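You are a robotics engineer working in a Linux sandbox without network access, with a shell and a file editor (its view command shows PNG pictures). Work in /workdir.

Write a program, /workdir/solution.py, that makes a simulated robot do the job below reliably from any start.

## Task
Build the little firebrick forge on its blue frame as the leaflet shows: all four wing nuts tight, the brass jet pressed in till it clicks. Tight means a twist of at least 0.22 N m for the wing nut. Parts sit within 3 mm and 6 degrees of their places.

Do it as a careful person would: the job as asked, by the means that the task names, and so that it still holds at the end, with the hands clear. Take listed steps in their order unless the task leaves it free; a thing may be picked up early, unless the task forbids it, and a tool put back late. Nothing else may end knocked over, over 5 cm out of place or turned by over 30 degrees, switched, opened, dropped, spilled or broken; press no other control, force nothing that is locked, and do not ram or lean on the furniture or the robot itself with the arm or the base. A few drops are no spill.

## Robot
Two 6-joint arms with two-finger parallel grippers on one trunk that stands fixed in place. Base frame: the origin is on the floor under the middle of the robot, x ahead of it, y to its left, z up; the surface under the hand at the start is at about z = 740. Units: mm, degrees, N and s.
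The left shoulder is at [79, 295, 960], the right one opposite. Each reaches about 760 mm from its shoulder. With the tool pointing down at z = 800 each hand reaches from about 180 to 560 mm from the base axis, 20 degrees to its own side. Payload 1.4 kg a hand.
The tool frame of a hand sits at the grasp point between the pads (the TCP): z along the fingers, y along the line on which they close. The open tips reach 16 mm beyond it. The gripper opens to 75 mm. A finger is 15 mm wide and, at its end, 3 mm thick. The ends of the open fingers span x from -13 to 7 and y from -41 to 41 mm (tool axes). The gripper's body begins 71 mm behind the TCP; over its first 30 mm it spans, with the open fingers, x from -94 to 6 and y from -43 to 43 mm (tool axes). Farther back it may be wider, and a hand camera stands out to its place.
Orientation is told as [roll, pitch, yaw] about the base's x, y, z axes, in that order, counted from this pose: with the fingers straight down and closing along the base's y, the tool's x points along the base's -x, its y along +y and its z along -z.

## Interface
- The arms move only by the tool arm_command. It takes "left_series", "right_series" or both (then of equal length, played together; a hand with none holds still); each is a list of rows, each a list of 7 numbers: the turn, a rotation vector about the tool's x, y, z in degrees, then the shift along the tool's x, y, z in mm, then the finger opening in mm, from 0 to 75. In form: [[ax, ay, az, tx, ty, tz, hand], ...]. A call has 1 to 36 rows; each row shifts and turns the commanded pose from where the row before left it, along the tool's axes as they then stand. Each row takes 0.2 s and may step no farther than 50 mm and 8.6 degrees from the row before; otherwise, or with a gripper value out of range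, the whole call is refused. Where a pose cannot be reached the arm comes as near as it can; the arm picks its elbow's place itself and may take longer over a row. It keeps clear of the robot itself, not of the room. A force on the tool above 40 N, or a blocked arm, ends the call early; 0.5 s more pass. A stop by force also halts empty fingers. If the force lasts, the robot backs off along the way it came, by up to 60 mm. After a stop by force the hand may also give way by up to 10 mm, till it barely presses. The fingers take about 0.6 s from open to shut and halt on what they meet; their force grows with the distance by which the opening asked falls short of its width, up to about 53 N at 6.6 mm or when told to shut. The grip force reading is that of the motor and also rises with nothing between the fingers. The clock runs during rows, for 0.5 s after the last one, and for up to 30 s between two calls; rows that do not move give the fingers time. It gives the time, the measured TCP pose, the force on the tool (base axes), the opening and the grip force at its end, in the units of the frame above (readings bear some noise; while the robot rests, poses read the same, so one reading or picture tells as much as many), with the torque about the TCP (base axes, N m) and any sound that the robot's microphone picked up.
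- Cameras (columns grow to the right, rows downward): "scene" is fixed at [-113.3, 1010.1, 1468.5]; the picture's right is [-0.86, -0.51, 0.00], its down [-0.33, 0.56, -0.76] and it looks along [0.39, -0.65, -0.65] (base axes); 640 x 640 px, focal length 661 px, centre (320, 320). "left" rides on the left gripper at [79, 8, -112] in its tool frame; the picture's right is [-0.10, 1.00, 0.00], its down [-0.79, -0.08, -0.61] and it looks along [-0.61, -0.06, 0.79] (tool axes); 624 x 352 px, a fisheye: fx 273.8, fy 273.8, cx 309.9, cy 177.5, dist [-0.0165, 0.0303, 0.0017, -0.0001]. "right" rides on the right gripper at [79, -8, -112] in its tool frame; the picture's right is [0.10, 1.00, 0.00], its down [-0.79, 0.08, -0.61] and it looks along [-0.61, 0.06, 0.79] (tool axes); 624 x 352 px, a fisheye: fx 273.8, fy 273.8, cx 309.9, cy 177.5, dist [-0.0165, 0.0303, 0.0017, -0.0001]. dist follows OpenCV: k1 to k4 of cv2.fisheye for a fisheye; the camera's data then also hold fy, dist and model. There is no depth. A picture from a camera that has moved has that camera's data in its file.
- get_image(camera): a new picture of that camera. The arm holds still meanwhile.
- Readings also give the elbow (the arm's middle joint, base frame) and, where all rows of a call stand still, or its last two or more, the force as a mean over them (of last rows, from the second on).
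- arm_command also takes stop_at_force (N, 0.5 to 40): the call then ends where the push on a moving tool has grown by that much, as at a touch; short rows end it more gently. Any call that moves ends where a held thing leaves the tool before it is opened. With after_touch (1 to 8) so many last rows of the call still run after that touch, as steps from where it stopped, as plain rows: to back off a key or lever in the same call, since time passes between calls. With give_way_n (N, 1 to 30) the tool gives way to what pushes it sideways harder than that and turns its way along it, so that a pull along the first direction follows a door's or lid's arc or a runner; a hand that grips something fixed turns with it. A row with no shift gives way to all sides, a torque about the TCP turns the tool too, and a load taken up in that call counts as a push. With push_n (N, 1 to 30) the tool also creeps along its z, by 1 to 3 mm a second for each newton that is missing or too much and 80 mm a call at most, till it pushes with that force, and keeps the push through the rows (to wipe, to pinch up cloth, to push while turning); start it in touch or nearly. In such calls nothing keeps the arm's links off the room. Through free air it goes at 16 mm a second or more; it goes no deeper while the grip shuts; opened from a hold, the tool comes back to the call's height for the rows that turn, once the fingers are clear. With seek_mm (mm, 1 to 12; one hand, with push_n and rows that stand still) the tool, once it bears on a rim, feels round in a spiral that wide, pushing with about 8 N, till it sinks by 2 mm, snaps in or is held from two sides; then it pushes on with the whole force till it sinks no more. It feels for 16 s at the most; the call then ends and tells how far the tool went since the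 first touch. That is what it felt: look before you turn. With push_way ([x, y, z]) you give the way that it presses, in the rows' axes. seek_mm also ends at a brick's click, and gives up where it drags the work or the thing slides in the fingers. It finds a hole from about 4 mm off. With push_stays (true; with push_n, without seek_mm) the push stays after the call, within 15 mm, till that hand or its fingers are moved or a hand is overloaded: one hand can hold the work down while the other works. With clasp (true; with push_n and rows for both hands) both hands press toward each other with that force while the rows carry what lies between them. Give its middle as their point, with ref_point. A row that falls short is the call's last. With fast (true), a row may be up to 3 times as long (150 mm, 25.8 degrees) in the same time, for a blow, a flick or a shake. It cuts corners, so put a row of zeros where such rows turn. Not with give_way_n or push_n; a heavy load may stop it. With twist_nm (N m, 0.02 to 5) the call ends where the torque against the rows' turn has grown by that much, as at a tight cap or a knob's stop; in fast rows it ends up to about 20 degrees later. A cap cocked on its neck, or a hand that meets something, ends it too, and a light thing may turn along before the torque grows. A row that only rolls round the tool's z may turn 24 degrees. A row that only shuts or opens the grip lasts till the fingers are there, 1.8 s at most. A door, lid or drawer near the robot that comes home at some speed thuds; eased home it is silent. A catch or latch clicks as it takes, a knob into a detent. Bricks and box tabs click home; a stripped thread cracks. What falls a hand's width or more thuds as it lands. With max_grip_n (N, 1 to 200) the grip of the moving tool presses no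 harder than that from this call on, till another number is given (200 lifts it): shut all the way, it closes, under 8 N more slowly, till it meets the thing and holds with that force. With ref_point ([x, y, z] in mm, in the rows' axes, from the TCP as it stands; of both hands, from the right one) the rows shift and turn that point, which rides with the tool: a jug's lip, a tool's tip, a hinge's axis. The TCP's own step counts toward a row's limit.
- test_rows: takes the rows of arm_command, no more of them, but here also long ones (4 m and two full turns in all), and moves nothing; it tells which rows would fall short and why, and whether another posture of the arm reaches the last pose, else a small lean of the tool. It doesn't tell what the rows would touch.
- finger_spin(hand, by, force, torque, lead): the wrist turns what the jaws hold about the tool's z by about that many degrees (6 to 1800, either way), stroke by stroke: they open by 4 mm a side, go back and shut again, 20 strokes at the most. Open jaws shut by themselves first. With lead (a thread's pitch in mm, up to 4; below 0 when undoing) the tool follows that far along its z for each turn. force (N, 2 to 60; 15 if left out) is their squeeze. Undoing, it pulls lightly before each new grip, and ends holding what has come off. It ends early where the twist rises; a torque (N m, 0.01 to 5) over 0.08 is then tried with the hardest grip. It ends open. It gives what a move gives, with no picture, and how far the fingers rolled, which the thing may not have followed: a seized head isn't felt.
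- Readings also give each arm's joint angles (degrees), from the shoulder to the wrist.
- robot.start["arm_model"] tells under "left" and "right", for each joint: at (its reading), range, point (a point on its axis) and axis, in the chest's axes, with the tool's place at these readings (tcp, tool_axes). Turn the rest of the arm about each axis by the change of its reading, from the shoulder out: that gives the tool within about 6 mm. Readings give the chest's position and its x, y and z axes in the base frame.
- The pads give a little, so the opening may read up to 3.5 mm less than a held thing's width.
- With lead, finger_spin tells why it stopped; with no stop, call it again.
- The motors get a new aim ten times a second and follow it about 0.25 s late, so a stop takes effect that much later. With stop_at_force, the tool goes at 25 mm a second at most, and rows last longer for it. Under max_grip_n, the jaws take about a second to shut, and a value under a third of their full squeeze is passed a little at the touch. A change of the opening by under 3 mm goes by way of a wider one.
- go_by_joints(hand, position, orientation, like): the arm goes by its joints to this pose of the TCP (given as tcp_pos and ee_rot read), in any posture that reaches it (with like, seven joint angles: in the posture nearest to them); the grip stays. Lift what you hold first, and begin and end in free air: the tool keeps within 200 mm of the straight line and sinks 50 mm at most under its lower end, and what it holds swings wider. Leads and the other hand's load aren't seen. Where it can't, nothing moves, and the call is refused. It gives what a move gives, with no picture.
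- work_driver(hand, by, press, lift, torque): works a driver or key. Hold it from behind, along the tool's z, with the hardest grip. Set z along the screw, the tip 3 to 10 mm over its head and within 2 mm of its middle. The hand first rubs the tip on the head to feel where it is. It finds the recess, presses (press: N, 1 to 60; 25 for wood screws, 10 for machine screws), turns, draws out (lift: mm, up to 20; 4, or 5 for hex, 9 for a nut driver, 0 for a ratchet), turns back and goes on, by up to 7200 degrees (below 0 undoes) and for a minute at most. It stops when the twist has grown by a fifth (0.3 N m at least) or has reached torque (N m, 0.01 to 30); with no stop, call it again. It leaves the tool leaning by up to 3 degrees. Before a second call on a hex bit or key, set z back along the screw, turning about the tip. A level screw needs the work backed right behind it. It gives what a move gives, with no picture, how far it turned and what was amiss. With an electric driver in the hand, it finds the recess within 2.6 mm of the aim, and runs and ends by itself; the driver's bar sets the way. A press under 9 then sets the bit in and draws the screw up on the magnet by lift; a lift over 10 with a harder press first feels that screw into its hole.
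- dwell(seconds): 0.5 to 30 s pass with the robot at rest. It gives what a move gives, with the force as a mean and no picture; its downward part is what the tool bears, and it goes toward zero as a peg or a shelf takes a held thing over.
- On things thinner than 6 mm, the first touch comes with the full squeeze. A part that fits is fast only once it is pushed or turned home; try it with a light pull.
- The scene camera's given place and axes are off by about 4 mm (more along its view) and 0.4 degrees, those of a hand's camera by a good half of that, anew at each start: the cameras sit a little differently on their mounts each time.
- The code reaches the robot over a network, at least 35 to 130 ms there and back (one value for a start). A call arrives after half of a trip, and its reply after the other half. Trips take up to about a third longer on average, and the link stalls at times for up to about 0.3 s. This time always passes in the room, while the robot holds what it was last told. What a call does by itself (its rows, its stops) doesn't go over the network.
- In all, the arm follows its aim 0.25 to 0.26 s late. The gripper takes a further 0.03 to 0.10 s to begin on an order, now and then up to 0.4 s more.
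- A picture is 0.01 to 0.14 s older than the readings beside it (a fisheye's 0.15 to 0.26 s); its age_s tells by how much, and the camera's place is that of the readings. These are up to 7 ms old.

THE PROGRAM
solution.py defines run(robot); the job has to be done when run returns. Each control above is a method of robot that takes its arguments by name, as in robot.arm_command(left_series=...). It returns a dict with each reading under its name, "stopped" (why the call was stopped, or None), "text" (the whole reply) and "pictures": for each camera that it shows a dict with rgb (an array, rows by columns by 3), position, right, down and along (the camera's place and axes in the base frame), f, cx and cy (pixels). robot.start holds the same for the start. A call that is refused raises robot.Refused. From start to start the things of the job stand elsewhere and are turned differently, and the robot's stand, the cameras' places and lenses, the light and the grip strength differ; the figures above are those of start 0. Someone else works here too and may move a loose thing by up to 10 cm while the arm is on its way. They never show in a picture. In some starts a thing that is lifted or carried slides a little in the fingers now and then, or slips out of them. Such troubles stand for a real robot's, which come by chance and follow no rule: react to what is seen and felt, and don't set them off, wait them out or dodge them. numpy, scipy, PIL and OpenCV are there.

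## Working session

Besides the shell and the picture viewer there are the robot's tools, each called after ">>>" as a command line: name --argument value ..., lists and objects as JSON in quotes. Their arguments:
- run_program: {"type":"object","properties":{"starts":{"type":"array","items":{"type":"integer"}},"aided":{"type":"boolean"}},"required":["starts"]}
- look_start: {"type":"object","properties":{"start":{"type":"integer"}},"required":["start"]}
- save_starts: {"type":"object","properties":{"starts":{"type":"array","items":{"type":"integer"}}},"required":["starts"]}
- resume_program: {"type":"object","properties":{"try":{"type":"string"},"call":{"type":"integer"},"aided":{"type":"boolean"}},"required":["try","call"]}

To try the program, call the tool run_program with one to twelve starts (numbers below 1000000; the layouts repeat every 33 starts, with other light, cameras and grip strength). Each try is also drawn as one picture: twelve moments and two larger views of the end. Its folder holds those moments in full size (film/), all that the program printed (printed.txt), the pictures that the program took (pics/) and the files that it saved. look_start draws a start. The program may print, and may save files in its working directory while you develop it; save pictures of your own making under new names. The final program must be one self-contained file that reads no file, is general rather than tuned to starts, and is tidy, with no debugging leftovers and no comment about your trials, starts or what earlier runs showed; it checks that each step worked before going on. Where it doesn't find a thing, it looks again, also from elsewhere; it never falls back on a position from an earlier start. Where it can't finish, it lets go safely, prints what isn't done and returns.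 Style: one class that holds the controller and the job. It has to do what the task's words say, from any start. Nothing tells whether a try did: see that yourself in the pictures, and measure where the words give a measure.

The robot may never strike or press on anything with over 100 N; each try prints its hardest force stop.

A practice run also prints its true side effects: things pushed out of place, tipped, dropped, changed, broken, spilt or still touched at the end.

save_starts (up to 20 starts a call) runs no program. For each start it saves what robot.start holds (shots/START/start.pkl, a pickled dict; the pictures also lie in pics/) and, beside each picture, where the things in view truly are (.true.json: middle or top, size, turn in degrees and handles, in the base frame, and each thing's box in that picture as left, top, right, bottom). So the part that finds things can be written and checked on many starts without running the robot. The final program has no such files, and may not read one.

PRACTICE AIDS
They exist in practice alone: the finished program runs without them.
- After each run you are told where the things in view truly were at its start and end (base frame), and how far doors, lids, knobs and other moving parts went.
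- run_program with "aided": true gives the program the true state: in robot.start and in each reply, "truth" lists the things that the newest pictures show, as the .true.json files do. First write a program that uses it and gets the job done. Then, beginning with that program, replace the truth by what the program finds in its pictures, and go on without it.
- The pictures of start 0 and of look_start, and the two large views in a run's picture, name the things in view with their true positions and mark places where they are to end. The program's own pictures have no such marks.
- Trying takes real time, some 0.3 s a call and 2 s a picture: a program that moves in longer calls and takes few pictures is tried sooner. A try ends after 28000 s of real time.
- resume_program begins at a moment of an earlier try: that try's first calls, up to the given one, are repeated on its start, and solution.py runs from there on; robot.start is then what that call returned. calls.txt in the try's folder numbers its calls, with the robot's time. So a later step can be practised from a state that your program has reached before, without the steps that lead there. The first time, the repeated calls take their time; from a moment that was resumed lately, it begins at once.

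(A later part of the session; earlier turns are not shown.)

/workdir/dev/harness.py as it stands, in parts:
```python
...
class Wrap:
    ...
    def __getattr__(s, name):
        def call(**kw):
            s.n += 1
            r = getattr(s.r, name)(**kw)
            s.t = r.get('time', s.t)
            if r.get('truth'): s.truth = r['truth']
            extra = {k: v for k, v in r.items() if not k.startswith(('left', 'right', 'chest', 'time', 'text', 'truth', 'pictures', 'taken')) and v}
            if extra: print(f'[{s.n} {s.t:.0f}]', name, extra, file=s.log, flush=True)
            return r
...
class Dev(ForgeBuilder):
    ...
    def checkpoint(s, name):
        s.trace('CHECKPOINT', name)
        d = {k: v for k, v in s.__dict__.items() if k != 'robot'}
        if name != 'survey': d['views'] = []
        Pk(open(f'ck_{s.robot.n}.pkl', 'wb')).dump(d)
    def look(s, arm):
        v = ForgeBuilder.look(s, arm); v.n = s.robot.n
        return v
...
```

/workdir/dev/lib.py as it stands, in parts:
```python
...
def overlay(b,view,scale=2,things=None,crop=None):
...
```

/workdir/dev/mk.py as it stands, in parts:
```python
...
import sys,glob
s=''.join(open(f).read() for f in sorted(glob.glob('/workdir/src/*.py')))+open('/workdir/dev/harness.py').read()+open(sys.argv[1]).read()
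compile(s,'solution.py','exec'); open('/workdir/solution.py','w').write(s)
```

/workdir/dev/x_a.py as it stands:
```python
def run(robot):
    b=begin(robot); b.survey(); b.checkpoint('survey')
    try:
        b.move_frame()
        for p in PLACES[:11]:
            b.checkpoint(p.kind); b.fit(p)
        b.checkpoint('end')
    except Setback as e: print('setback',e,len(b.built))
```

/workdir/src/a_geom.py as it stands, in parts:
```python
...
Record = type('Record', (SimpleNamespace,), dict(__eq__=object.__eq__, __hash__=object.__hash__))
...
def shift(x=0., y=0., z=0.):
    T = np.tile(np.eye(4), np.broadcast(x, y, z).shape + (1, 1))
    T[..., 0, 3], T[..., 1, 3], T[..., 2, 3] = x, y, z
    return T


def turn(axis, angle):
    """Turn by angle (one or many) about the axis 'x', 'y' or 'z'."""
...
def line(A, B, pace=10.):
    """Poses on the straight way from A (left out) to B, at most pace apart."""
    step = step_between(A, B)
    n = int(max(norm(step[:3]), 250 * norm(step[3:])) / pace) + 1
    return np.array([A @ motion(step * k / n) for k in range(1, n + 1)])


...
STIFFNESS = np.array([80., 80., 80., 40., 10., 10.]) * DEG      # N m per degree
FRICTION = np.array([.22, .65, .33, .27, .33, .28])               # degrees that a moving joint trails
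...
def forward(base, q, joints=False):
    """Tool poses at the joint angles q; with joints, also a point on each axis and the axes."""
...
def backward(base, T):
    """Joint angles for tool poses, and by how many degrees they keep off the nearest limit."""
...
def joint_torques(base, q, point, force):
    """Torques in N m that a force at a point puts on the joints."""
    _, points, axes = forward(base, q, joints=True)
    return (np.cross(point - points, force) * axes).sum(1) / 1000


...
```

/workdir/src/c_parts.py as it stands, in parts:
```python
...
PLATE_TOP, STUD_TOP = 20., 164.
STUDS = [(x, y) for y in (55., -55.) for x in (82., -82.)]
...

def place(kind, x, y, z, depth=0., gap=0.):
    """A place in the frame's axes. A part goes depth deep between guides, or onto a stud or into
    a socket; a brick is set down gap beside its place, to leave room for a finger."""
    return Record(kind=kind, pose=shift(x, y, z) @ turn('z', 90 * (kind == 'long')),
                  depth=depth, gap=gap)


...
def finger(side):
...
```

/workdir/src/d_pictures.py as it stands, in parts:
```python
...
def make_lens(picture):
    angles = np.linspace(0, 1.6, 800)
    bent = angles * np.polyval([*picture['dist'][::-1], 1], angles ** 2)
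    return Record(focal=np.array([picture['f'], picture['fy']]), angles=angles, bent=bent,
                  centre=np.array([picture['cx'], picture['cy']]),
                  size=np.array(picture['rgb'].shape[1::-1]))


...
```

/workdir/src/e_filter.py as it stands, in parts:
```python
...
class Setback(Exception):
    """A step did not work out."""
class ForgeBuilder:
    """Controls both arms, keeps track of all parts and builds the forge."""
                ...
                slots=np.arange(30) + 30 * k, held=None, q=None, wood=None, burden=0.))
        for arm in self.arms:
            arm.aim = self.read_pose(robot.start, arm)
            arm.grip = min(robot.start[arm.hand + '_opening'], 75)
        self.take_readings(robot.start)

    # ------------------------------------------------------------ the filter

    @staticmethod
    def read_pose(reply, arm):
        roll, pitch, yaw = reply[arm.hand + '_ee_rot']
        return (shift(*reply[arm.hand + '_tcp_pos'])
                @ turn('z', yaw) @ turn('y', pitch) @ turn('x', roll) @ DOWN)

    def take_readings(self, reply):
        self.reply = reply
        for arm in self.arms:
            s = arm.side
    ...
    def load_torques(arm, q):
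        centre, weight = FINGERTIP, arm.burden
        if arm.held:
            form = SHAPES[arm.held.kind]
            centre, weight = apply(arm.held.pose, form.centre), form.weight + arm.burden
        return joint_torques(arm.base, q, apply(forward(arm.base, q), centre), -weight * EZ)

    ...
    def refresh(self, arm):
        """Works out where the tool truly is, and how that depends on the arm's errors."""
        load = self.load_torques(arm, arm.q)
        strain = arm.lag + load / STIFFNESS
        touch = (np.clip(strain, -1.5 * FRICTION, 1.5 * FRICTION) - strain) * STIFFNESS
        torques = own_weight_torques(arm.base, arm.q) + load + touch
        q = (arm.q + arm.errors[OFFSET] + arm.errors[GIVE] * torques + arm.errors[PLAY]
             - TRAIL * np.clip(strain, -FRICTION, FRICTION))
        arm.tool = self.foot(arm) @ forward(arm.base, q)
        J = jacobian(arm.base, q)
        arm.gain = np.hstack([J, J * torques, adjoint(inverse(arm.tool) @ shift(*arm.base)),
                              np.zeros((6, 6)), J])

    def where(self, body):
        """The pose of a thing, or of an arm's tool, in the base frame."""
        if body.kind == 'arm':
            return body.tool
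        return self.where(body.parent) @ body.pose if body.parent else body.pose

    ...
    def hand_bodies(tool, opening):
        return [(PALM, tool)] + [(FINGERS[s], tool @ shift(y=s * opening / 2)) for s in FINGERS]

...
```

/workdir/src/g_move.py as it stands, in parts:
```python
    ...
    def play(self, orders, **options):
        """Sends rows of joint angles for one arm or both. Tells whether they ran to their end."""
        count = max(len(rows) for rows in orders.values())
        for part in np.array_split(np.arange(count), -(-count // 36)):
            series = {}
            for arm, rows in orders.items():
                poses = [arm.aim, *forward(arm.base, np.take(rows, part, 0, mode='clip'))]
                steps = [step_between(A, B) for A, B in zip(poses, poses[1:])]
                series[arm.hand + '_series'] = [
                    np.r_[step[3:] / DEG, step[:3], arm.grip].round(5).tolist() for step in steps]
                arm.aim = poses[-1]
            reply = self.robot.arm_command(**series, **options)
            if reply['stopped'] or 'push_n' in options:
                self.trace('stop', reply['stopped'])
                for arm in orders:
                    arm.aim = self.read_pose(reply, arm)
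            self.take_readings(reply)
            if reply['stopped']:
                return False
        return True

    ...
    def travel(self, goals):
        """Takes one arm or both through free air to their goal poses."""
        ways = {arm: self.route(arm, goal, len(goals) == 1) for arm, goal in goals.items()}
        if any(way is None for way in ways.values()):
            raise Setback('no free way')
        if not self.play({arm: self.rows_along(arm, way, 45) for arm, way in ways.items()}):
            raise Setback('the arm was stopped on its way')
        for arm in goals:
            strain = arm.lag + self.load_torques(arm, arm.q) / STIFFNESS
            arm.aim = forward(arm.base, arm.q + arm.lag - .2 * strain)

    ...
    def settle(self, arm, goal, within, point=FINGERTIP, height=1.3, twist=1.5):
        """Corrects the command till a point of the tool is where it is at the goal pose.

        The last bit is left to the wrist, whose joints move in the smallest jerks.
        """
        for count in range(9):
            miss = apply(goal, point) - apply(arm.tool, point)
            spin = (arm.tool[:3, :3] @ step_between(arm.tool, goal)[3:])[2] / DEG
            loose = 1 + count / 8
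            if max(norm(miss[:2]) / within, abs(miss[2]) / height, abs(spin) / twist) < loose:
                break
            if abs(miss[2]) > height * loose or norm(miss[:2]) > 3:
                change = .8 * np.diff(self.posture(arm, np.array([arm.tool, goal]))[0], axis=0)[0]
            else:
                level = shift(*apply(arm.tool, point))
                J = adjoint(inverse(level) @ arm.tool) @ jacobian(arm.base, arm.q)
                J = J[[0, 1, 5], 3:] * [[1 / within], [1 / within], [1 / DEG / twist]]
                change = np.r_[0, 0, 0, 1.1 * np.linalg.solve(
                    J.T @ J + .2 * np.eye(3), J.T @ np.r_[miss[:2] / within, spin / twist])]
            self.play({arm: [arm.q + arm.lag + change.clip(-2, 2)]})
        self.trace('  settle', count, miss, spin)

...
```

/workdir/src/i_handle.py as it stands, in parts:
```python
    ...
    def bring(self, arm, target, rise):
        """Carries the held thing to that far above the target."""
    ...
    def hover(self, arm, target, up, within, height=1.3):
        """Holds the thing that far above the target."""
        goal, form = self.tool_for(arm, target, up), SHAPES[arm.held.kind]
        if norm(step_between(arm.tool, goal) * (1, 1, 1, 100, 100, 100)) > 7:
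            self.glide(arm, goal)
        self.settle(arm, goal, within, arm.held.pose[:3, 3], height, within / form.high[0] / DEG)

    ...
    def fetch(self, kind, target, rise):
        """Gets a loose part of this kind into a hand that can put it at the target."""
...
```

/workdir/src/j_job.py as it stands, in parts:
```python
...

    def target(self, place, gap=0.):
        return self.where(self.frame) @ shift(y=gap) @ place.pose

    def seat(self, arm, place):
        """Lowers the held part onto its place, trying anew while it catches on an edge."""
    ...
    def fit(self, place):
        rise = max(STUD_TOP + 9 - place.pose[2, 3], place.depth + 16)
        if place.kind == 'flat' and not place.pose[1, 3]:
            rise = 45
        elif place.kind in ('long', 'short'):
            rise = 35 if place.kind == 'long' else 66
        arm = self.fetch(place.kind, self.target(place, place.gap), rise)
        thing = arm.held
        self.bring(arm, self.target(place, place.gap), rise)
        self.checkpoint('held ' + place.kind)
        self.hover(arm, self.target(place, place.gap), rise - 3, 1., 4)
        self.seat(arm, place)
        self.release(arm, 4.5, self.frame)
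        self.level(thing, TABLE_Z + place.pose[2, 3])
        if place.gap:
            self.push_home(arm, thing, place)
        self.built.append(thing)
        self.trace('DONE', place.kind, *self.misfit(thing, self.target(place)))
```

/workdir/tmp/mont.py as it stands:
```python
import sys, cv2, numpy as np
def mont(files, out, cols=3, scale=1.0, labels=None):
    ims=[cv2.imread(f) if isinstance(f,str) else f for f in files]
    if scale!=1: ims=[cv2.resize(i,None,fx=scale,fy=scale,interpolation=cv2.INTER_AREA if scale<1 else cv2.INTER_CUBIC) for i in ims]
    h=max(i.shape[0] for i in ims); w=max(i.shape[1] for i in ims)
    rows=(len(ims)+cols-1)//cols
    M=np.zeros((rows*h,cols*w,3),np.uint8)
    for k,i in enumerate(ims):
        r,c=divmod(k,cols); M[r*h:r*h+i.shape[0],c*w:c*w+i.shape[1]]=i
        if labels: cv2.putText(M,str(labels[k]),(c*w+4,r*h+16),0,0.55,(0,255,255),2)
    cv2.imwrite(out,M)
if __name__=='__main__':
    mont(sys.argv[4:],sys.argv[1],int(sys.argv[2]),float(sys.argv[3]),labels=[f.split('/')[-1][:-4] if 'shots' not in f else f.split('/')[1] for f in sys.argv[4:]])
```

View /workdir/runs/016_start9/film.png

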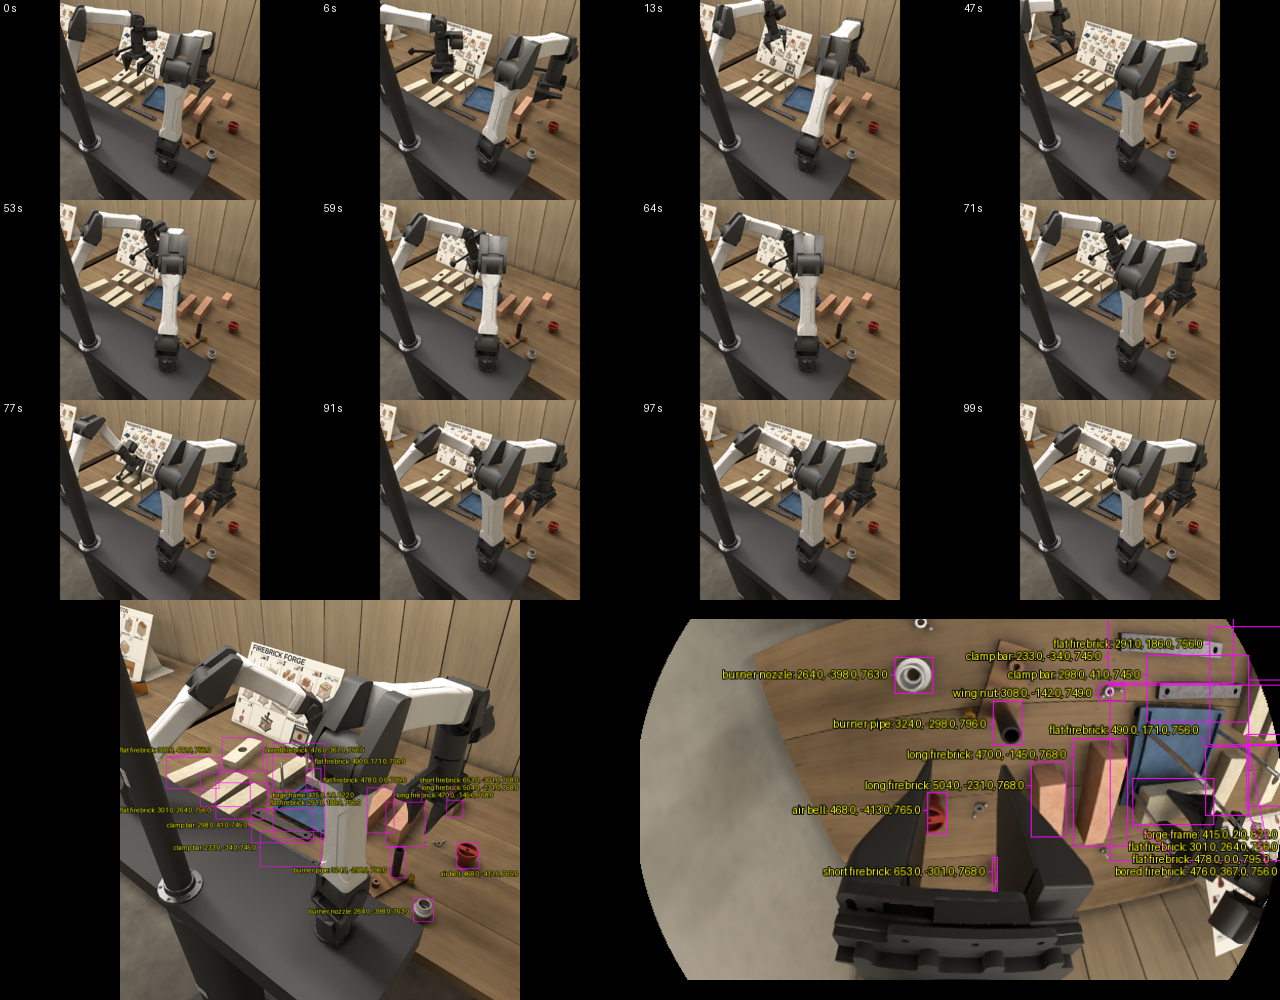

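```bash
cd /workdir
cat > dev/ed.py <<'E'
# tiny editing helper
def rep(f, a, b, n=1):
    f = '/workdir/src/' + f if '/' not in f else f
    s = open(f).read()
    assert s.count(a) == n, (f, s.count(a), a[:70])
    open(f, 'w').write(s.replace(a, b))
def between(f, a, z, b):
    f = '/workdir/src/' + f if '/' not in f else f
    s = open(f).read()
    assert s.count(a) == 1, (f, s.count(a), a[:70])
    i = s.index(a); j = s.index(z, i + 1) if z else len(s)
    open(f, 'w').write(s[:i] + b + s[j:])
E
python - <<'E'
import sys; sys.path.insert(0,'dev')
from ed import *
between('g_move.py','''        count = max(len(rows) for rows in orders.values())''','''            series = {}''','''        present = {arm: backward(arm.base, arm.aim)[0] for arm in orders}
        lead = max(len(line(arm.aim, forward(arm.base, orders[arm][0]), 25.)) for arm in orders)
        orders = {arm: [*np.linspace(present[arm], rows[0], lead + 1)[1:-1], *rows]
                  for arm, rows in orders.items()}
        count = max(len(rows) for rows in orders.values())
        for part in np.array_split(np.arange(count), -(-count // 36)):
''')
rep('g_move.py','''            self.play({arm: [arm.q + arm.lag + change.clip(-2, 2)]})
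''','''            strain = self.strain(arm)
            change = np.clip(strain + change, -.7 - FRICTION, .7 + FRICTION) - strain
            if np.abs(change).max() < .02:
                break
            self.play({arm: [arm.q + arm.lag + change]})
''')
rep('g_move.py','''            strain = arm.lag + self.load_torques(arm, arm.q) / STIFFNESS
            arm.aim = forward(arm.base, arm.q + arm.lag - .2 * strain)''','''            arm.aim = forward(arm.base, arm.q + arm.lag - .2 * self.strain(arm))''')
rep('g_move.py','''            raise Setback('the arm was stopped on its way')''','''            raise Setback(self.reply['stopped'])''')
rep('e_filter.py','''    @staticmethod
    def foot(arm):''','''    def strain(self, arm):
        """How far the joints trail their command because of friction or of a touch."""
        return arm.lag + self.load_torques(arm, arm.q) / STIFFNESS

    @staticmethod
    def foot(arm):''')
rep('e_filter.py','''        load = self.load_torques(arm, arm.q)
        strain = arm.lag + load / STIFFNESS
''','''        load, strain = self.load_torques(arm, arm.q), self.strain(arm)
''')
between('c_parts.py','def place(','FORGE =','''def place(kind, x, y, z, rise, depth=0., aside=(0, 0), gap=0.):
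    """A place in the frame's axes. A part comes down from rise above it, keeping that far aside,
    and goes depth deep between guides, onto a stud or into a socket. A brick is set down gap
    beside its place, to leave room for a finger."""
    return Record(kind=kind, pose=shift(x, y, z) @ turn('z', 90 * (kind == 'long')),
                  rise=rise, depth=depth, aside=aside, gap=gap)


PLACES = [place('flat', 0, 55.3, 20, 153, 7, (0, -7)), place('flat', 0, 0, 20, 45, 7, gap=-10),
          place('flat', 0, -55.3, 20, 153, 7, (0, -4), -10),
          place('long', 56, 0, 52, 30, aside=(-14, 0)), place('long', -56, 0, 52, 70, aside=(14, 0)),
          place('short', 0, 63.5, 52, 72, 57),
          place('bored', 0, 0, 109, 25), place('flat', 0, 55.3, 109, 64, gap=10),
          place('flat', 0, -55.3, 109, 64, gap=-10),
          place('bar', 0, 55, 141, 38, 23), place('bar', 0, -55, 141, 38, 23),
          *[place('nut', x, y, 151, 30, 13) for x, y in STUDS],
          place('nozzle', 0, 0, 115.3, 45, 25.7), place('pipe', 0, 0, 144, 36, 18),
          place('bell', 0, 0, 209, 38, 20), place('jet', 0, 0, 247, 30, 12.3)]
''')
rep('j_job.py','''    def target(self, place, gap=0.):
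        return self.where(self.frame) @ shift(y=gap) @ place.pose''','''    def target(self, place, gap=0., aside=(0, 0)):
        return self.where(self.frame) @ shift(aside[0], aside[1] + gap) @ place.pose''')
between('j_job.py','''        rise = max(STUD_TOP''','''        self.seat(arm, place)''','''        arm = self.fetch(place.kind, self.target(place, place.gap), place.rise)
        thing = arm.held
        self.bring(arm, self.target(place, place.gap, place.aside), place.rise)
        self.checkpoint('held ' + place.kind)
        if place.kind == 'flat':
            self.hover(arm, self.target(place, place.gap, place.aside), place.rise - 3, 1., 4)
        if any(place.aside):
            self.hover(arm, self.target(place, place.gap, place.aside), place.depth + 6, 4., 4)
''')
rep('dev/harness.py','''    def look(s, arm):''','''    def play(s, orders, **k):
        r = ForgeBuilder.play(s, orders, **k)
        with open('moves.pkl', 'ab') as f:
            for a in orders: pickle.dump((s.robot.n, a.hand, a.q, a.lag, s.load_torques(a, a.q), s.reply[a.hand + '_ft_force'], s.reply[a.hand + '_torque'], a.opening, a.held and a.held.kind, a.base, a.tool), f)
        return r
    def look(s, arm):''')
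rep('dev/harness.py',"'pictures', 'taken'))","'pictures', 'taken', 'stopped'))")
E
cat > dev/lg.sh <<'E'
# lg.sh RUN [from-pattern] : condensed log
grep -v -e candidate -e confirm -e ' see ' /workdir/runs/$1/log.txt | sed -n "/${2:-.}/,\$p" | sed -e 's/  */ /g; s/\[ /[/g; s/ \]/]/g; s/-0\. /0 /g; s/\. / /g; s/\.\]/]/g' | cut -c1-200
E
python dev/mk.py dev/x_a.py
```

```text
(no output)
```

>>> run_program --starts '[9,4,2]' --aided true

```text
start 9: the program ran to its end; ended at 287 s after 276 calls; force stops 0; side effects: bf slab is still touched; picture: runs/017_start9/film.png
truly, at the start (base frame, mm): forge frame middle [451.0, 1.0, 822.0], turned -79.0 degrees; flat firebrick middle [291.0, 186.0, 756.0], turned -3.0 degrees; flat firebrick middle [490.0, 171.0, 756.0], turned -2.0 degrees; flat firebrick middle [301.0, 264.0, 756.0], turned 2.0 degrees; flat firebrick middle [504.0, 285.0, 756.0], turned 0.0 degrees; flat firebrick middle [300.0, 412.0, 756.0], turned 169.0 degrees; bored firebrick middle [476.0, 367.0, 756.0], turned 9.0 degrees; long firebrick middle [470.0, -145.0, 768.0], turned -91.0 degrees; clamp bar middle [233.0, -34.0, 745.0], turned -88.0 degrees; long firebrick middle [504.0, -231.0, 768.0], turned -87.0 degrees; clamp bar middle [298.0, 41.0, 745.0], turned -86.0 degrees; short firebrick middle [653.0, -301.0, 768.0], turned -179.0 degrees; burner nozzle middle [264.0, -398.0, 763.0], turned -7.0 degrees; burner pipe middle [324.0, -298.0, 796.0], turned -111.0 degrees; air bell middle [468.0, -413.0, 765.0], turned 94.0 degrees; wing nut middle [308.0, -142.0, 749.0], turned 107.0 degrees
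truly, at the end (base frame, mm): forge frame middle [417.0, 2.0, 822.0], turned -89.0 degrees; flat firebrick middle [291.0, 186.0, 756.0], turned -3.0 degrees; flat firebrick middle [490.0, 171.0, 756.0], turned -2.0 degrees; flat firebrick middle [301.0, 264.0, 756.0], turned 2.0 degrees; flat firebrick middle [480.0, -1.0, 795.0], turned -90.0 degrees; flat firebrick middle [300.0, 412.0, 756.0], turned 169.0 degrees; bored firebrick middle [476.0, 367.0, 756.0], turned 9.0 degrees; long firebrick middle [470.0, -145.0, 768.0], turned -91.0 degrees; clamp bar middle [233.0, -34.0, 745.0], turned -88.0 degrees; long firebrick middle [504.0, -231.0, 768.0], turned -87.0 degrees; clamp bar middle [298.0, 41.0, 745.0], turned -86.0 degrees; short firebrick middle [653.0, -301.0, 768.0], turned -179.0 degrees; burner nozzle middle [264.0, -398.0, 763.0], turned -7.0 degrees; burner pipe middle [324.0, -298.0, 796.0], turned -111.0 degrees; air bell middle [468.0, -413.0, 765.0], turned 94.0 degrees; wing nut middle [308.0, -142.0, 749.0], turned 107.0 degrees
setback the flat does not go into its place 0

start 4: the program ran to its end; ended at 265 s after 243 calls; force stops 0; side effects: bf slab is still touched; picture: runs/017_start4/film.png
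truly, at the start (base frame, mm): forge frame middle [494.0, -2.0, 822.0], turned -1.0 degrees; flat firebrick middle [327.0, 167.0, 756.0], turned 3.0 degrees; flat firebrick middle [507.0, 149.0, 756.0], turned 0.0 degrees; flat firebrick middle [363.0, 288.0, 756.0], turned 23.0 degrees; flat firebrick middle [581.0, 283.0, 756.0], turned -6.0 degrees; flat firebrick middle [399.0, 487.0, 756.0], turned -16.0 degrees; bored firebrick middle [554.0, 451.0, 756.0], turned -67.0 degrees; long firebrick middle [514.0, -163.0, 768.0], turned -103.0 degrees; clamp bar middle [273.0, 20.0, 745.0], turned -85.0 degrees; long firebrick middle [449.0, -304.0, 768.0], turned 180.0 degrees; clamp bar middle [333.0, 14.0, 745.0], turned 93.0 degrees; short firebrick middle [610.0, -454.0, 768.0], turned 101.0 degrees; burner nozzle middle [667.0, -98.0, 763.0], turned -112.0 degrees; burner pipe middle [375.0, -182.0, 796.0], turned -73.0 degrees; air bell middle [664.0, -217.0, 765.0], turned 135.0 degrees; wing nut middle [608.0, -302.0, 749.0], turned -160.0 degrees
truly, at the end (base frame, mm): forge frame middle [390.0, -2.0, 822.0], turned -2.0 degrees; flat firebrick middle [327.0, 167.0, 756.0], turned 3.0 degrees; flat firebrick middle [390.0, 54.0, 782.0], turned -2.0 degrees; flat firebrick middle [363.0, 288.0, 756.0], turned 23.0 degrees; flat firebrick middle [581.0, 283.0, 756.0], turned -6.0 degrees; flat firebrick middle [399.0, 487.0, 756.0], turned -16.0 degrees; bored firebrick middle [554.0, 451.0, 756.0], turned -67.0 degrees; long firebrick middle [514.0, -163.0, 768.0], turned -103.0 degrees; clamp bar middle [273.0, 20.0, 745.0], turned -85.0 degrees; long firebrick middle [449.0, -304.0, 768.0], turned 180.0 degrees; clamp bar middle [376.0, 378.0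, 745.0], turned -180.0 degrees; short firebrick middle [610.0, -454.0, 768.0], turned 101.0 degrees; burner nozzle middle [667.0, -98.0, 763.0], turned -112.0 degrees; burner pipe middle [375.0, -182.0, 796.0], turned -73.0 degrees; air bell middle [664.0, -217.0, 765.0], turned 135.0 degrees; wing nut middle [608.0, -302.0, 749.0], turned -160.0 degrees
setback the flat does not go into its place 0

start 2: the program ran to its end; ended at 314 s after 299 calls; force stops 0; side effects: bf slab is still touched; picture: runs/017_start2/film.png
truly, at the start (base frame, mm): forge frame middle [476.0, 150.0, 822.0], turned -94.0 degrees; flat firebrick middle [274.0, 367.0, 756.0], turned -4.0 degrees; flat firebrick middle [456.0, 337.0, 756.0], turned 23.0 degrees; flat firebrick middle [275.0, 471.0, 756.0], turned -8.0 degrees; flat firebrick middle [479.0, 455.0, 756.0], turned 1.0 degrees; flat firebrick middle [284.0, 622.0, 756.0], turned -101.0 degrees; bored firebrick middle [501.0, 633.0, 756.0], turned 22.0 degrees; long firebrick middle [445.0, -24.0, 768.0], turned -97.0 degrees; clamp bar middle [230.0, 148.0, 745.0], turned 77.0 degrees; long firebrick middle [599.0, -112.0, 768.0], turned -105.0 degrees; clamp bar middle [320.0, 187.0, 745.0], turned -101.0 degrees; short firebrick middle [340.0, -253.0, 768.0], turned 40.0 degrees; burner nozzle middle [280.0, -62.0, 763.0], turned 123.0 degrees; burner pipe middle [425.0, -168.0, 796.0], turned -87.0 degrees; air bell middle [434.0, -258.0, 765.0], turned 85.0 degrees; wing nut middle [353.0, -104.0, 749.0], turned -94.0 degrees
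truly, at the end (base frame, mm): forge frame middle [422.0, 37.0, 822.0], turned -87.0 degrees; flat firebrick middle [274.0, 367.0, 756.0], turned -4.0 degrees; flat firebrick middle [486.0, 38.0, 795.0], turned -87.0 degrees; flat firebrick middle [275.0, 471.0, 756.0], turned -8.0 degrees; flat firebrick middle [479.0, 455.0, 756.0], turned 1.0 degrees; flat firebrick middle [284.0, 622.0, 756.0], turned -101.0 degrees; bored firebrick middle [501.0, 633.0, 756.0], turned 22.0 degrees; long firebrick middle [452.0, 526.0, 768.0], turned -90.0 degrees; clamp bar middle [230.0, 148.0, 745.0], turned 77.0 degrees; long firebrick middle [599.0, -112.0, 768.0], turned -105.0 degrees; clamp bar middle [320.0, 187.0, 745.0], turned -101.0 degrees; short firebrick middle [340.0, -253.0, 768.0], turned 40.0 degrees; burner nozzle middle [280.0, -62.0, 763.0], turned 123.0 degrees; burner pipe middle [425.0, -168.0, 796.0], turned -87.0 degrees; air bell middle [434.0, -258.0, 765.0], turned 85.0 degrees; wing nut middle [353.0, -104.0, 749.0], turned -94.0 degrees
setback the flat does not go into its place 0
```

```bash
cd /workdir && for s in 9 4; do echo == $s; sh dev/lg.sh 017_start$s FETCH | head -32; done
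cat > tmp/t21.py <<'E'
import sys; sys.path.insert(0,'/workdir/dev')
from lib import *
def load(f):
    out=[]; h=open(f,'rb')
    while True:
        try: out.append(pickle.load(h))
        except EOFError: return out
if __name__=='__main__':
  for n,hand,q,lag,ld,F,M,op,held,base,tool in load(f'/workdir/runs/{sys.argv[1]}/moves.pkl'):
    if hand!='left' or not int(sys.argv[2])<=n<=int(sys.argv[3]): continue
    T,pts,ax=forward(base,q,True)
    tau=joint_torques(base,q,T[:3,3],np.array(F))+ax@np.array(M)
    print(n,'strain',lag+ld/STIFFNESS,'diff',lag+tau/STIFFNESS,tool[:3,3].round(1))
E
python tmp/t21.py 017_start9 1 80
```

```text
== 9
[38 66] FETCH flat 13.53 [0.9, 1.2]
[38 66] PICK flat left [527.4 286.3 778.4] tilt 37 [32 0 24.9] [-3.2 35.2 114.8 -9.8 3.3 2.4]
[42 75] settle 1 [-1.1 -1.6 0.3] -0.04
[43 77] settle 0 [-0.7 -0.6 -0.3] 0.06
[44 78] grip 54.50
[46 80] inhand [-0.2 -0.3 0.3] [-0.4 -0.2 0.2]
[46 80] BRING [465.8 1.2 760] 4.93 [-34.4 48 81.9 24 -27.7 -49.3]
[48 85] inhand [-0.1 0.1 -0] [0.4 0.1 0]
[48 85] CHECKPOINT held flat
[54 91] settle 5 [1.2 0.7 1.9] 0.18
[64 101] settle 8 [-13.2 2.3 -6.5] -0.15
[72 108] settle 7 [-6.5 2.1 -8.4] -0.02
[73 108] inhand [0.5 0 -0.1] [-0.1 0 -0]
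[80 114] settle 6 [-6.8 2.7 -9.4] 0.07
[81 117] sink [3.9 6.1 18] [1.3 -0.5 -0.2] [-1.4, 2.1, 7.1]
[82 117] inhand [-0.1 0 0.2] [0.1 0.5 0]
[82 117] seated? [3.8 7.1 18.7] [1.5 -0.2 -0.1]
[92 126] settle 8 [-7.4 2.7 -7.8] 0.02
[93 126] inhand [-0.2 0.1 0] [0.1 0 -0]
[103 134] settle 8 [-8 3.1 -10.7] -0.30
[104 137] sink [4.8 7 18.6] [1.2 -1.1 0.1] [-0.1, 0.4, 8.0]
[105 137] inhand [-0.3 -0.1 0.4] [-0.2 0.5 -0.1]
[105 137] seated? [3.7 7.6 18.9] [1.2 -0.5 0.1]
[115 146] settle 8 [-7.7 3.7 -8] 0.03
[116 146] inhand [-0.1 -0.1 0] [-0.2 0.2 -0]
[126 155] settle 8 [-8.3 2.9 -9.2] -0.05
[127 157] sink [4.3 6.7 18.2] [1.2 -0.7 -0.3] [-2.4, 2.1, 8.0]
[128 157] inhand [-0.2 0 0.2] [-0.1 0.3 0]
[128 157] seated? [3.7 7.4 18.7] [1.3 -0.4 -0.2]
[138 166] settle 8 [-7.7 3.5 -7.6] 0.04
[139 166] inhand [0 0 0.1] [0 0.1 -0]
[148 174] settle 8 [-7.6 3.8 -9.5] 0.11
== 4
[56 97] FETCH flat 15.49 [2.9, 1.5]
[56 97] PICK flat left [483.2 149.1 778.8] tilt 10 [-24 0 22.5] [-18.4 52.9 75 45.6 2.5 19.3]
[62 107] settle 3 [-2.1 0.1 -0.4] -0.19
[68 113] settle 5 [1.1 0.2 2.1] -0.04
[69 114] grip 54.40
[71 116] inhand [0.7 0.1 0.2] [0 -0.8 0.2]
[71 116] BRING [393.2 45.9 760] 4.34 [-37 40.4 93.2 41.9 4.3 36.3]
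[73 120] inhand [0 -0.1 0.1] [-0.1 -0.1 -0]
[73 120] CHECKPOINT held flat
[76 123] settle 3 [-0.6 0.1 2.7] -0.17
[77 126] settle 0 [1.4 -1.8 2.8] -0.34
[83 131] settle 6 [1.7 -1.1 3.9] -0.01
[84 131] inhand [0.1 -0.2 0.4] [-0.2 -0.2 -0.2]
[93 138] settle 8 [-2.1 1.2 -0.8] 0.04
[94 140] sink [-0.6 -0.4 2.2] [0.1 -0.2 -0.1] [-1.8, -0.1, 2.5]
[95 142] sink [-0.9 -0.3 2.2] [0.2 -0.1 -0.1] [-0.6, -1.5, 4.8]
[96 142] inhand [0.5 -0.2 0.7] [-0.1 -0.7 -0.2]
[96 142] seated? [0.1 -0.6 2.9] [0 -0.8 -0.2]
[97 143] settle 0 [-0.7 -0.7 1.6] -0.26
[98 143] inhand [-0.6 0.1 -0.9] [0.1 0.9 0.1]
[107 151] settle 8 [-0.2 -0.4 5.2] 0.02
[108 153] sink [0.1 1.6 1.9] [0.1 0 0.1] [1.3, -1.4, 2.0]
[109 154] sink [-0.9 0.6 1.9] [0.2 0.1 -0.1] [-0.4, 0.9, 5.4]
[110 154] inhand [0 0 0.1] [0.1 0 -0]
[110 154] seated? [-0.4 0 2] [0.3 -0.1 -0.2]
[120 163] settle 8 [0.2 -0.7 5.5] 0.05
[121 163] inhand [0 -0.1 0.2] [-0.1 -0.1 -0.1]
[130 171] settle 8 [0.5 -0.1 3.5] 0.04
[131 172] sink [0.1 0.1 2] [0 -0.1 0.1] [1.1, -0.7, 3.4]
[132 174] sink [0.8 2 2] [0.1 0.1 0.2] [0.4, -1.2, 3.9]
[133 174] inhand [0 0 0.2] [0 -0.1 -0]
[133 174] seated? [0.4 0 2.3] [0.1 -0.1 -0]
1 strain [ 0.28 -0.51  0.49 -0.38 -0.49 -0.38] diff [ 0.05 -0.65 -0.41 -1.55 -1.81  0.34] [275.7 299.8 990.3]
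4 strain [ 0.02  0.64 -0.69  0.3  -0.19 -0.52] diff [ 0.13  0.82 -0.14  0.96  0.21 -0.21] [219.5 110.  989.8]
7 strain [ 0.18  0.62 -0.53  0.2  -0.04 -0.37] diff [-0.27  1.05  0.3   1.41 -1.65  0.38] [380.6  46.8 991.9]
10 strain [ 0.36  0.43  0.   -0.3  -0.12  0.48] diff [-0.02  0.4   0.43  0.67 -1.13 -0.1 ] [487.9 205.8 992.8]
13 strain [ 0.48  0.16 -0.43  0.55  0.17 -0.6 ] diff [ 0.19  0.03 -0.45  0.69 -0.85 -0.34] [434.9 468.9 989.4]
16 strain [ 0.59 -0.71  0.62 -0.29  0.08 -0.4 ] diff [ 0.52 -0.83 -0.09 -1.35 -0.3  -0.11] [231.1 497.9 989.6]
19 strain [-0.11  0.64 -0.62 -0.08 -0.05  0.22] diff [-0.06  0.93  0.18  0.97  0.91 -0.86] [383.3 346.2 990.6]
23 strain [-0.17  0.74 -0.71 -0.11  0.36 -0.44] diff [-0.16  1.74  1.38  3.09  0.05 -0.66] [481.5  95.  937.7]
27 strain [-0.29  0.42  0.76 -0.53  0.42 -0.14] diff [-0.14 -0.36  0.26 -0.67  0.67 -0.04] [485.4  94.5 891.2]
28 strain [-0.11  0.41  0.43 -0.14 -0.03 -0.09] diff [ 0.18  0.15  0.19 -0.3   0.68 -0.14] [484.   93.3 889.6]
30 strain [-0.13  0.4   0.18  0.2  -0.04  0.13] diff [ 0.07 -0.14 -0.28 -0.03  0.31  0.31] [484.3  93.6 888.5]
31 strain [-0.04 -0.78 -0.41 -0.46 -0.03  0.29] diff [-0.11 -0.13  0.59  0.62 -0.1   0.18] [480.8  96.1 895.8]
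32 strain [-0.13 -1.64  0.78 -1.27 -0.28 -0.54] diff [-0.17 -1.91 -0.36 -3.3  -0.87 -0.07] [467.2  86.7 892.9]
33 strain [-0.18 -0.3   0.65 -2.07 -0.18 -0.21] diff [-0.39 -0.94  0.59 -1.66 -0.63  0.04] [465.   90.2 889.5]
34 strain [-0.13  0.01  0.19 -1.51 -0.13 -0.12] diff [-0.01  0.72  1.59  0.26  0.14  0.15] [465.1  87.8 888.7]
35 strain [-0.08  0.01  0.02  0.21 -0.    0.09] diff [-0.03 -0.08 -0.14  0.05  0.21 -0.1 ] [467.5  87.  889.2]
36 strain [-0.01 -1.   -0.31  0.22 -0.08 -0.06] diff [-0.07 -0.28  0.28  0.56 -0.43  0.07] [470.4  84.9 931.7]
40 strain [ 0.28  0.61  0.82 -0.73 -0.03  0.4 ] diff [ 0.19  0.01  0.45 -0.96 -0.28  0.3 ] [531.2 283.4 815.8]
42 strain [0.06 0.13 0.12 0.23 0.14 0.4 ] diff [-0.03  0.07  0.85  1.16  0.07  0.28] [529.3 287.3 804.1]
43 strain [-0.18  0.19  0.88 -0.77  0.16  0.24] diff [-0.1  -0.35  0.31 -1.28  0.29  0.21] [529.1 286.3 778.6]
44 strain [-0.14  0.06  0.86 -0.67  0.17  0.24] diff [-0.27 -0.69  0.45 -0.8  -0.62  0.2 ] [529.  285.8 777.8]
45 strain [-0.13 -1.38 -0.37 -0.05 -0.03  0.08] diff [-0.3  -0.71  0.17  0.38 -0.54  0.5 ] [525.  287.6 800.2]
47 strain [-0.57  0.18 -0.3  -0.04 -0.31 -0.12] diff [-0.93  1.05  1.39  2.69 -1.13  1.74] [469.4 -16.3 950.3]
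49 strain [-0.26  0.2  -0.12 -0.42 -0.26  0.01] diff [-0.62  1.46  1.93  2.65 -0.45  1.94] [466.5 -20.1 946. ]
50 strain [-0.25 -0.08  0.27 -0.68 -0.69  0.07] diff [-0.52  0.62  1.96  2.22 -0.97  1.66] [467.3 -21.3 945.9]
51 strain [-0.25 -0.17  0.49 -0.44 -0.41  0.27] diff [ 0.   -0.83 -0.8  -2.52  0.48 -1.1 ] [467.7 -23.7 947.2]
52 strain [-0.2  -0.21  0.4  -0.21 -0.17  0.32] diff [-0.22 -0.88 -0.48 -1.38 -0.63 -0.45] [466.  -23.4 946.1]
53 strain [-0.24 -0.23  0.35 -0.63  0.27  0.36] diff [-0.62  0.42  1.95  2.14 -0.71  2.  ] [464.2 -21.8 945.2]
54 strain [-0.21 -0.2   0.4  -0.63  0.56  0.36] diff [ 0.21 -0.4   0.12 -1.03  1.44 -0.03] [465.3 -22.8 946. ]
55 strain [-0.45  0.84  1.63 -0.23 -1.19  0.81] diff [-0.22 -0.05  0.83 -0.82 -1.19  0.06] [478.6 -20.7 819.1]
56 strain [-0.73  0.83  1.09 -0.15 -0.95  0.89] diff [-0.66  0.67  1.62  0.82 -0.96  0.9 ] [478.3 -21.3 817.5]
57 strain [-0.86  0.9   1.05 -0.09 -1.02  0.96] diff [-0.1   0.36  0.98  0.33 -0.12  0.5 ] [478.1 -21.9 817.9]
58 strain [-0.88  0.92  1.08  0.06 -1.04  0.88] diff [-0.47 -0.07  0.68  0.13 -1.05  0.33] [478.2 -22.4 817.7]
59 strain [-0.9   0.92  1.01  0.28 -1.02  0.99] diff [-0.37 -0.17  0.41  0.1  -0.84  0.44] [478.3 -22.7 817.6]
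60 strain [-0.91  0.86  0.94  0.69 -0.6   0.98] diff [-0.75  0.26  1.5   2.03 -1.36  1.78] [477.6 -23.9 817.1]
61 strain [-0.85  0.83  1.03  1.06 -1.03  0.97] diff [-0.13 -0.64 -0.45 -0.16  0.22 -0.57] [477.9 -24.6 817.5]
62 strain [-0.92  0.79  1.06  0.9  -1.05  0.99] diff [-0.17 -0.4   0.11  0.33 -0.17  0.01] [477.7 -24.4 817.4]
63 strain [-0.92  0.74  1.03  0.97 -1.03  0.98] diff [-0.24 -0.06  0.3   0.5   0.02  0.16] [477.7 -24.4 817.3]
64 strain [-0.92  0.7   1.02  0.96 -1.03  0.98] diff [-0.28  0.12  0.82  1.13 -0.3   0.52] [477.6 -24.5 817.3]
65 strain [ 0.07  1.1   0.59  0.08 -0.77  0.31] diff [-0.52  0.33  0.71  0.96 -1.32  0.91] [479.4 -23.5 817.4]
66 strain [ 0.08  1.29  1.06 -0.04 -1.03  0.48] diff [-0.01 -0.13  0.45  0.12 -0.76  0.59] [479. -24. 817.]
67 strain [ 0.03  1.34  1.02 -0.16 -0.96  0.67] diff [-0.15  0.61  1.4   1.14 -0.28  1.13] [479.3 -23.6 817. ]
68 strain [ 0.01  1.39  1.01 -0.27 -1.02  0.8 ] diff [ 0.13 -0.06  0.38 -0.17 -0.01  0.52] [479.1 -23.8 817.2]
69 strain [ 0.03  1.29  1.11 -0.42 -1.03  0.96] diff [-0.08 -0.1   0.64 -0.11 -0.85  0.92] [478.9 -24.3 817.1]
70 strain [ 0.01  1.3   1.11 -0.67 -1.02  0.98] diff [ 0.25  0.42  1.37  0.4  -0.59  1.19] [479.  -23.9 816.9]
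71 strain [-0.04  1.36  1.04 -0.93 -1.02  0.98] diff [-0.04  0.06  0.78 -0.36 -0.55  0.88] [479.3 -23.5 817.1]
72 strain [-0.01  1.36  1.04 -0.97 -1.04  0.96] diff [-0.12 -0.12  0.61 -0.54 -0.73  0.7 ] [478.7 -24.2 817.1]
74 strain [ 0.1   0.77  1.55 -0.63 -0.65  0.29] diff [ 0.24 -1.17  0.53 -0.93  0.11 -0.38] [478.7 -25.4 816.8]
75 strain [ 0.08  1.11  1.01 -0.99 -0.99  0.42] diff [-0.26 -0.02  1.47  0.74 -1.17  1.03] [479.  -24.3 816.7]
76 strain [ 0.11  1.36  1.01 -0.89 -1.02  0.55] diff [ 0.37 -0.72 -0.17 -1.24  0.04  0.16] [478.9 -24.8 816.8]
77 strain [ 0.14  1.36  1.03 -0.97 -1.03  0.69] diff [ 0.29 -0.47  0.   -1.26 -0.04  0.31] [478.9 -24.9 816.9]
78 strain [ 0.15  1.34  1.03 -0.97 -1.04  0.85] diff [ 0.39 -0.45  0.11 -1.1   0.15  0.38] [479.  -24.7 816.8]
79 strain [ 0.15  1.31  1.14 -1.14 -0.94  1.  ] diff [ 0.13  0.18  1.27 -0.07 -1.19  1.23] [478.7 -24.6 816.9]
80 strain [ 0.15  1.35  1.03 -0.98 -1.02  0.98] diff [ 0.12  0.05  1.05  0.07 -1.13  1.19] [478.8 -24.6 816.9]
```

```bash
cd /workdir && cat > dev/ov.py <<'E'
# ov.py RUN SCALE COLS call... : overlays of what the filter believed -> tmp/m.png ; CROP=x0,y0,x1,y1 (in the turned picture)
import sys; sys.path.insert(0,'/workdir/dev')
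from lib import *
import json
def load(f):
    out=[]; h=open(f,'rb')
    while True:
        try: out.append(pickle.load(h))
        except EOFError: return out
def picfiles(run):
    calls=[int(l.split()[0].rstrip(':.')) for l in open(f'/workdir/runs/{run}/calls.txt') if 'get_image' in l]
    files=[f for f in sorted(glob.glob(f'/workdir/runs/{run}/pics/*.png')) if not os.path.basename(f).startswith('000')]
    return dict(zip(calls[::-1],files[::-1]))
def show(run,n,scale=2,raw=False):
    S=load(f'/workdir/runs/{run}/seen.pkl'); s=min(S[::-1],key=lambda s:abs(s[0]-n))
    n,hand,cam,tool,op,things=s[:6]; f=picfiles(run)[n]
    pic=json.load(open(f[:-4]+'.json')); pic['rgb']=cv2.imread(f)[:,:,::-1]
    b=ForgeBuilder.__new__(ForgeBuilder); b.things=[Record(kind=k,pose=T,parent=None) for k,T in things]
    v=Record(rgb=pic['rgb'],lens=make_lens(pic),camera=cam,robot=[(*x,1.) for x in b.hand_bodies(tool,op)])
    im=cv2.resize(v.rgb[::-1,::-1,::-1],None,fx=scale,fy=scale,interpolation=cv2.INTER_CUBIC) if raw else overlay(b,v,scale)
    if os.environ.get('CROP'):
        x0,y0,x1,y1=[int(int(x)*scale) for x in os.environ['CROP'].split(',')]; im=im[y0:y1,x0:x1]
    return im,n
if __name__=='__main__':
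    R=[show(sys.argv[1],abs(int(n)),int(sys.argv[2]),int(n)<0) for n in sys.argv[4:]]
    mont([r[0] for r in R],'/workdir/tmp/m.png',int(sys.argv[3]),1,[r[1] for r in R])
E
head -5 runs/017_start4/calls.txt; ls runs/017_start4/pics | head -12; sh dev/lg.sh 017_start4 | tail -5;  python dev/ov.py 017_start4 2 1 84 243
```

```text
1 2.0 s arm_command
2 2.1 s get_image
3 2.3 s get_image
4 5.4 s arm_command
5 5.5 s get_image
000_left.json
000_left.png
000_right.json
000_right.png
000_scene.json
000_scene.png
002_left.json
002_left.png
003_right.json
003_right.png
006_left.json
006_left.png
[232 256] inhand [0 0 -0] [0 0.1 0]
[241 264] settle 8 [0.8 -1 2.5] -0.15
[242 265] sink [-2 -0.5 6] [-0.1 0.5 -0] [2.2, -0.6, 4.4]
[243 265] inhand [-0.1 0 -0.1] [0 0.1 -0]
[243 265] seated? [-1.4 -0.2 6.4] [-0.1 0.5 -0]
```

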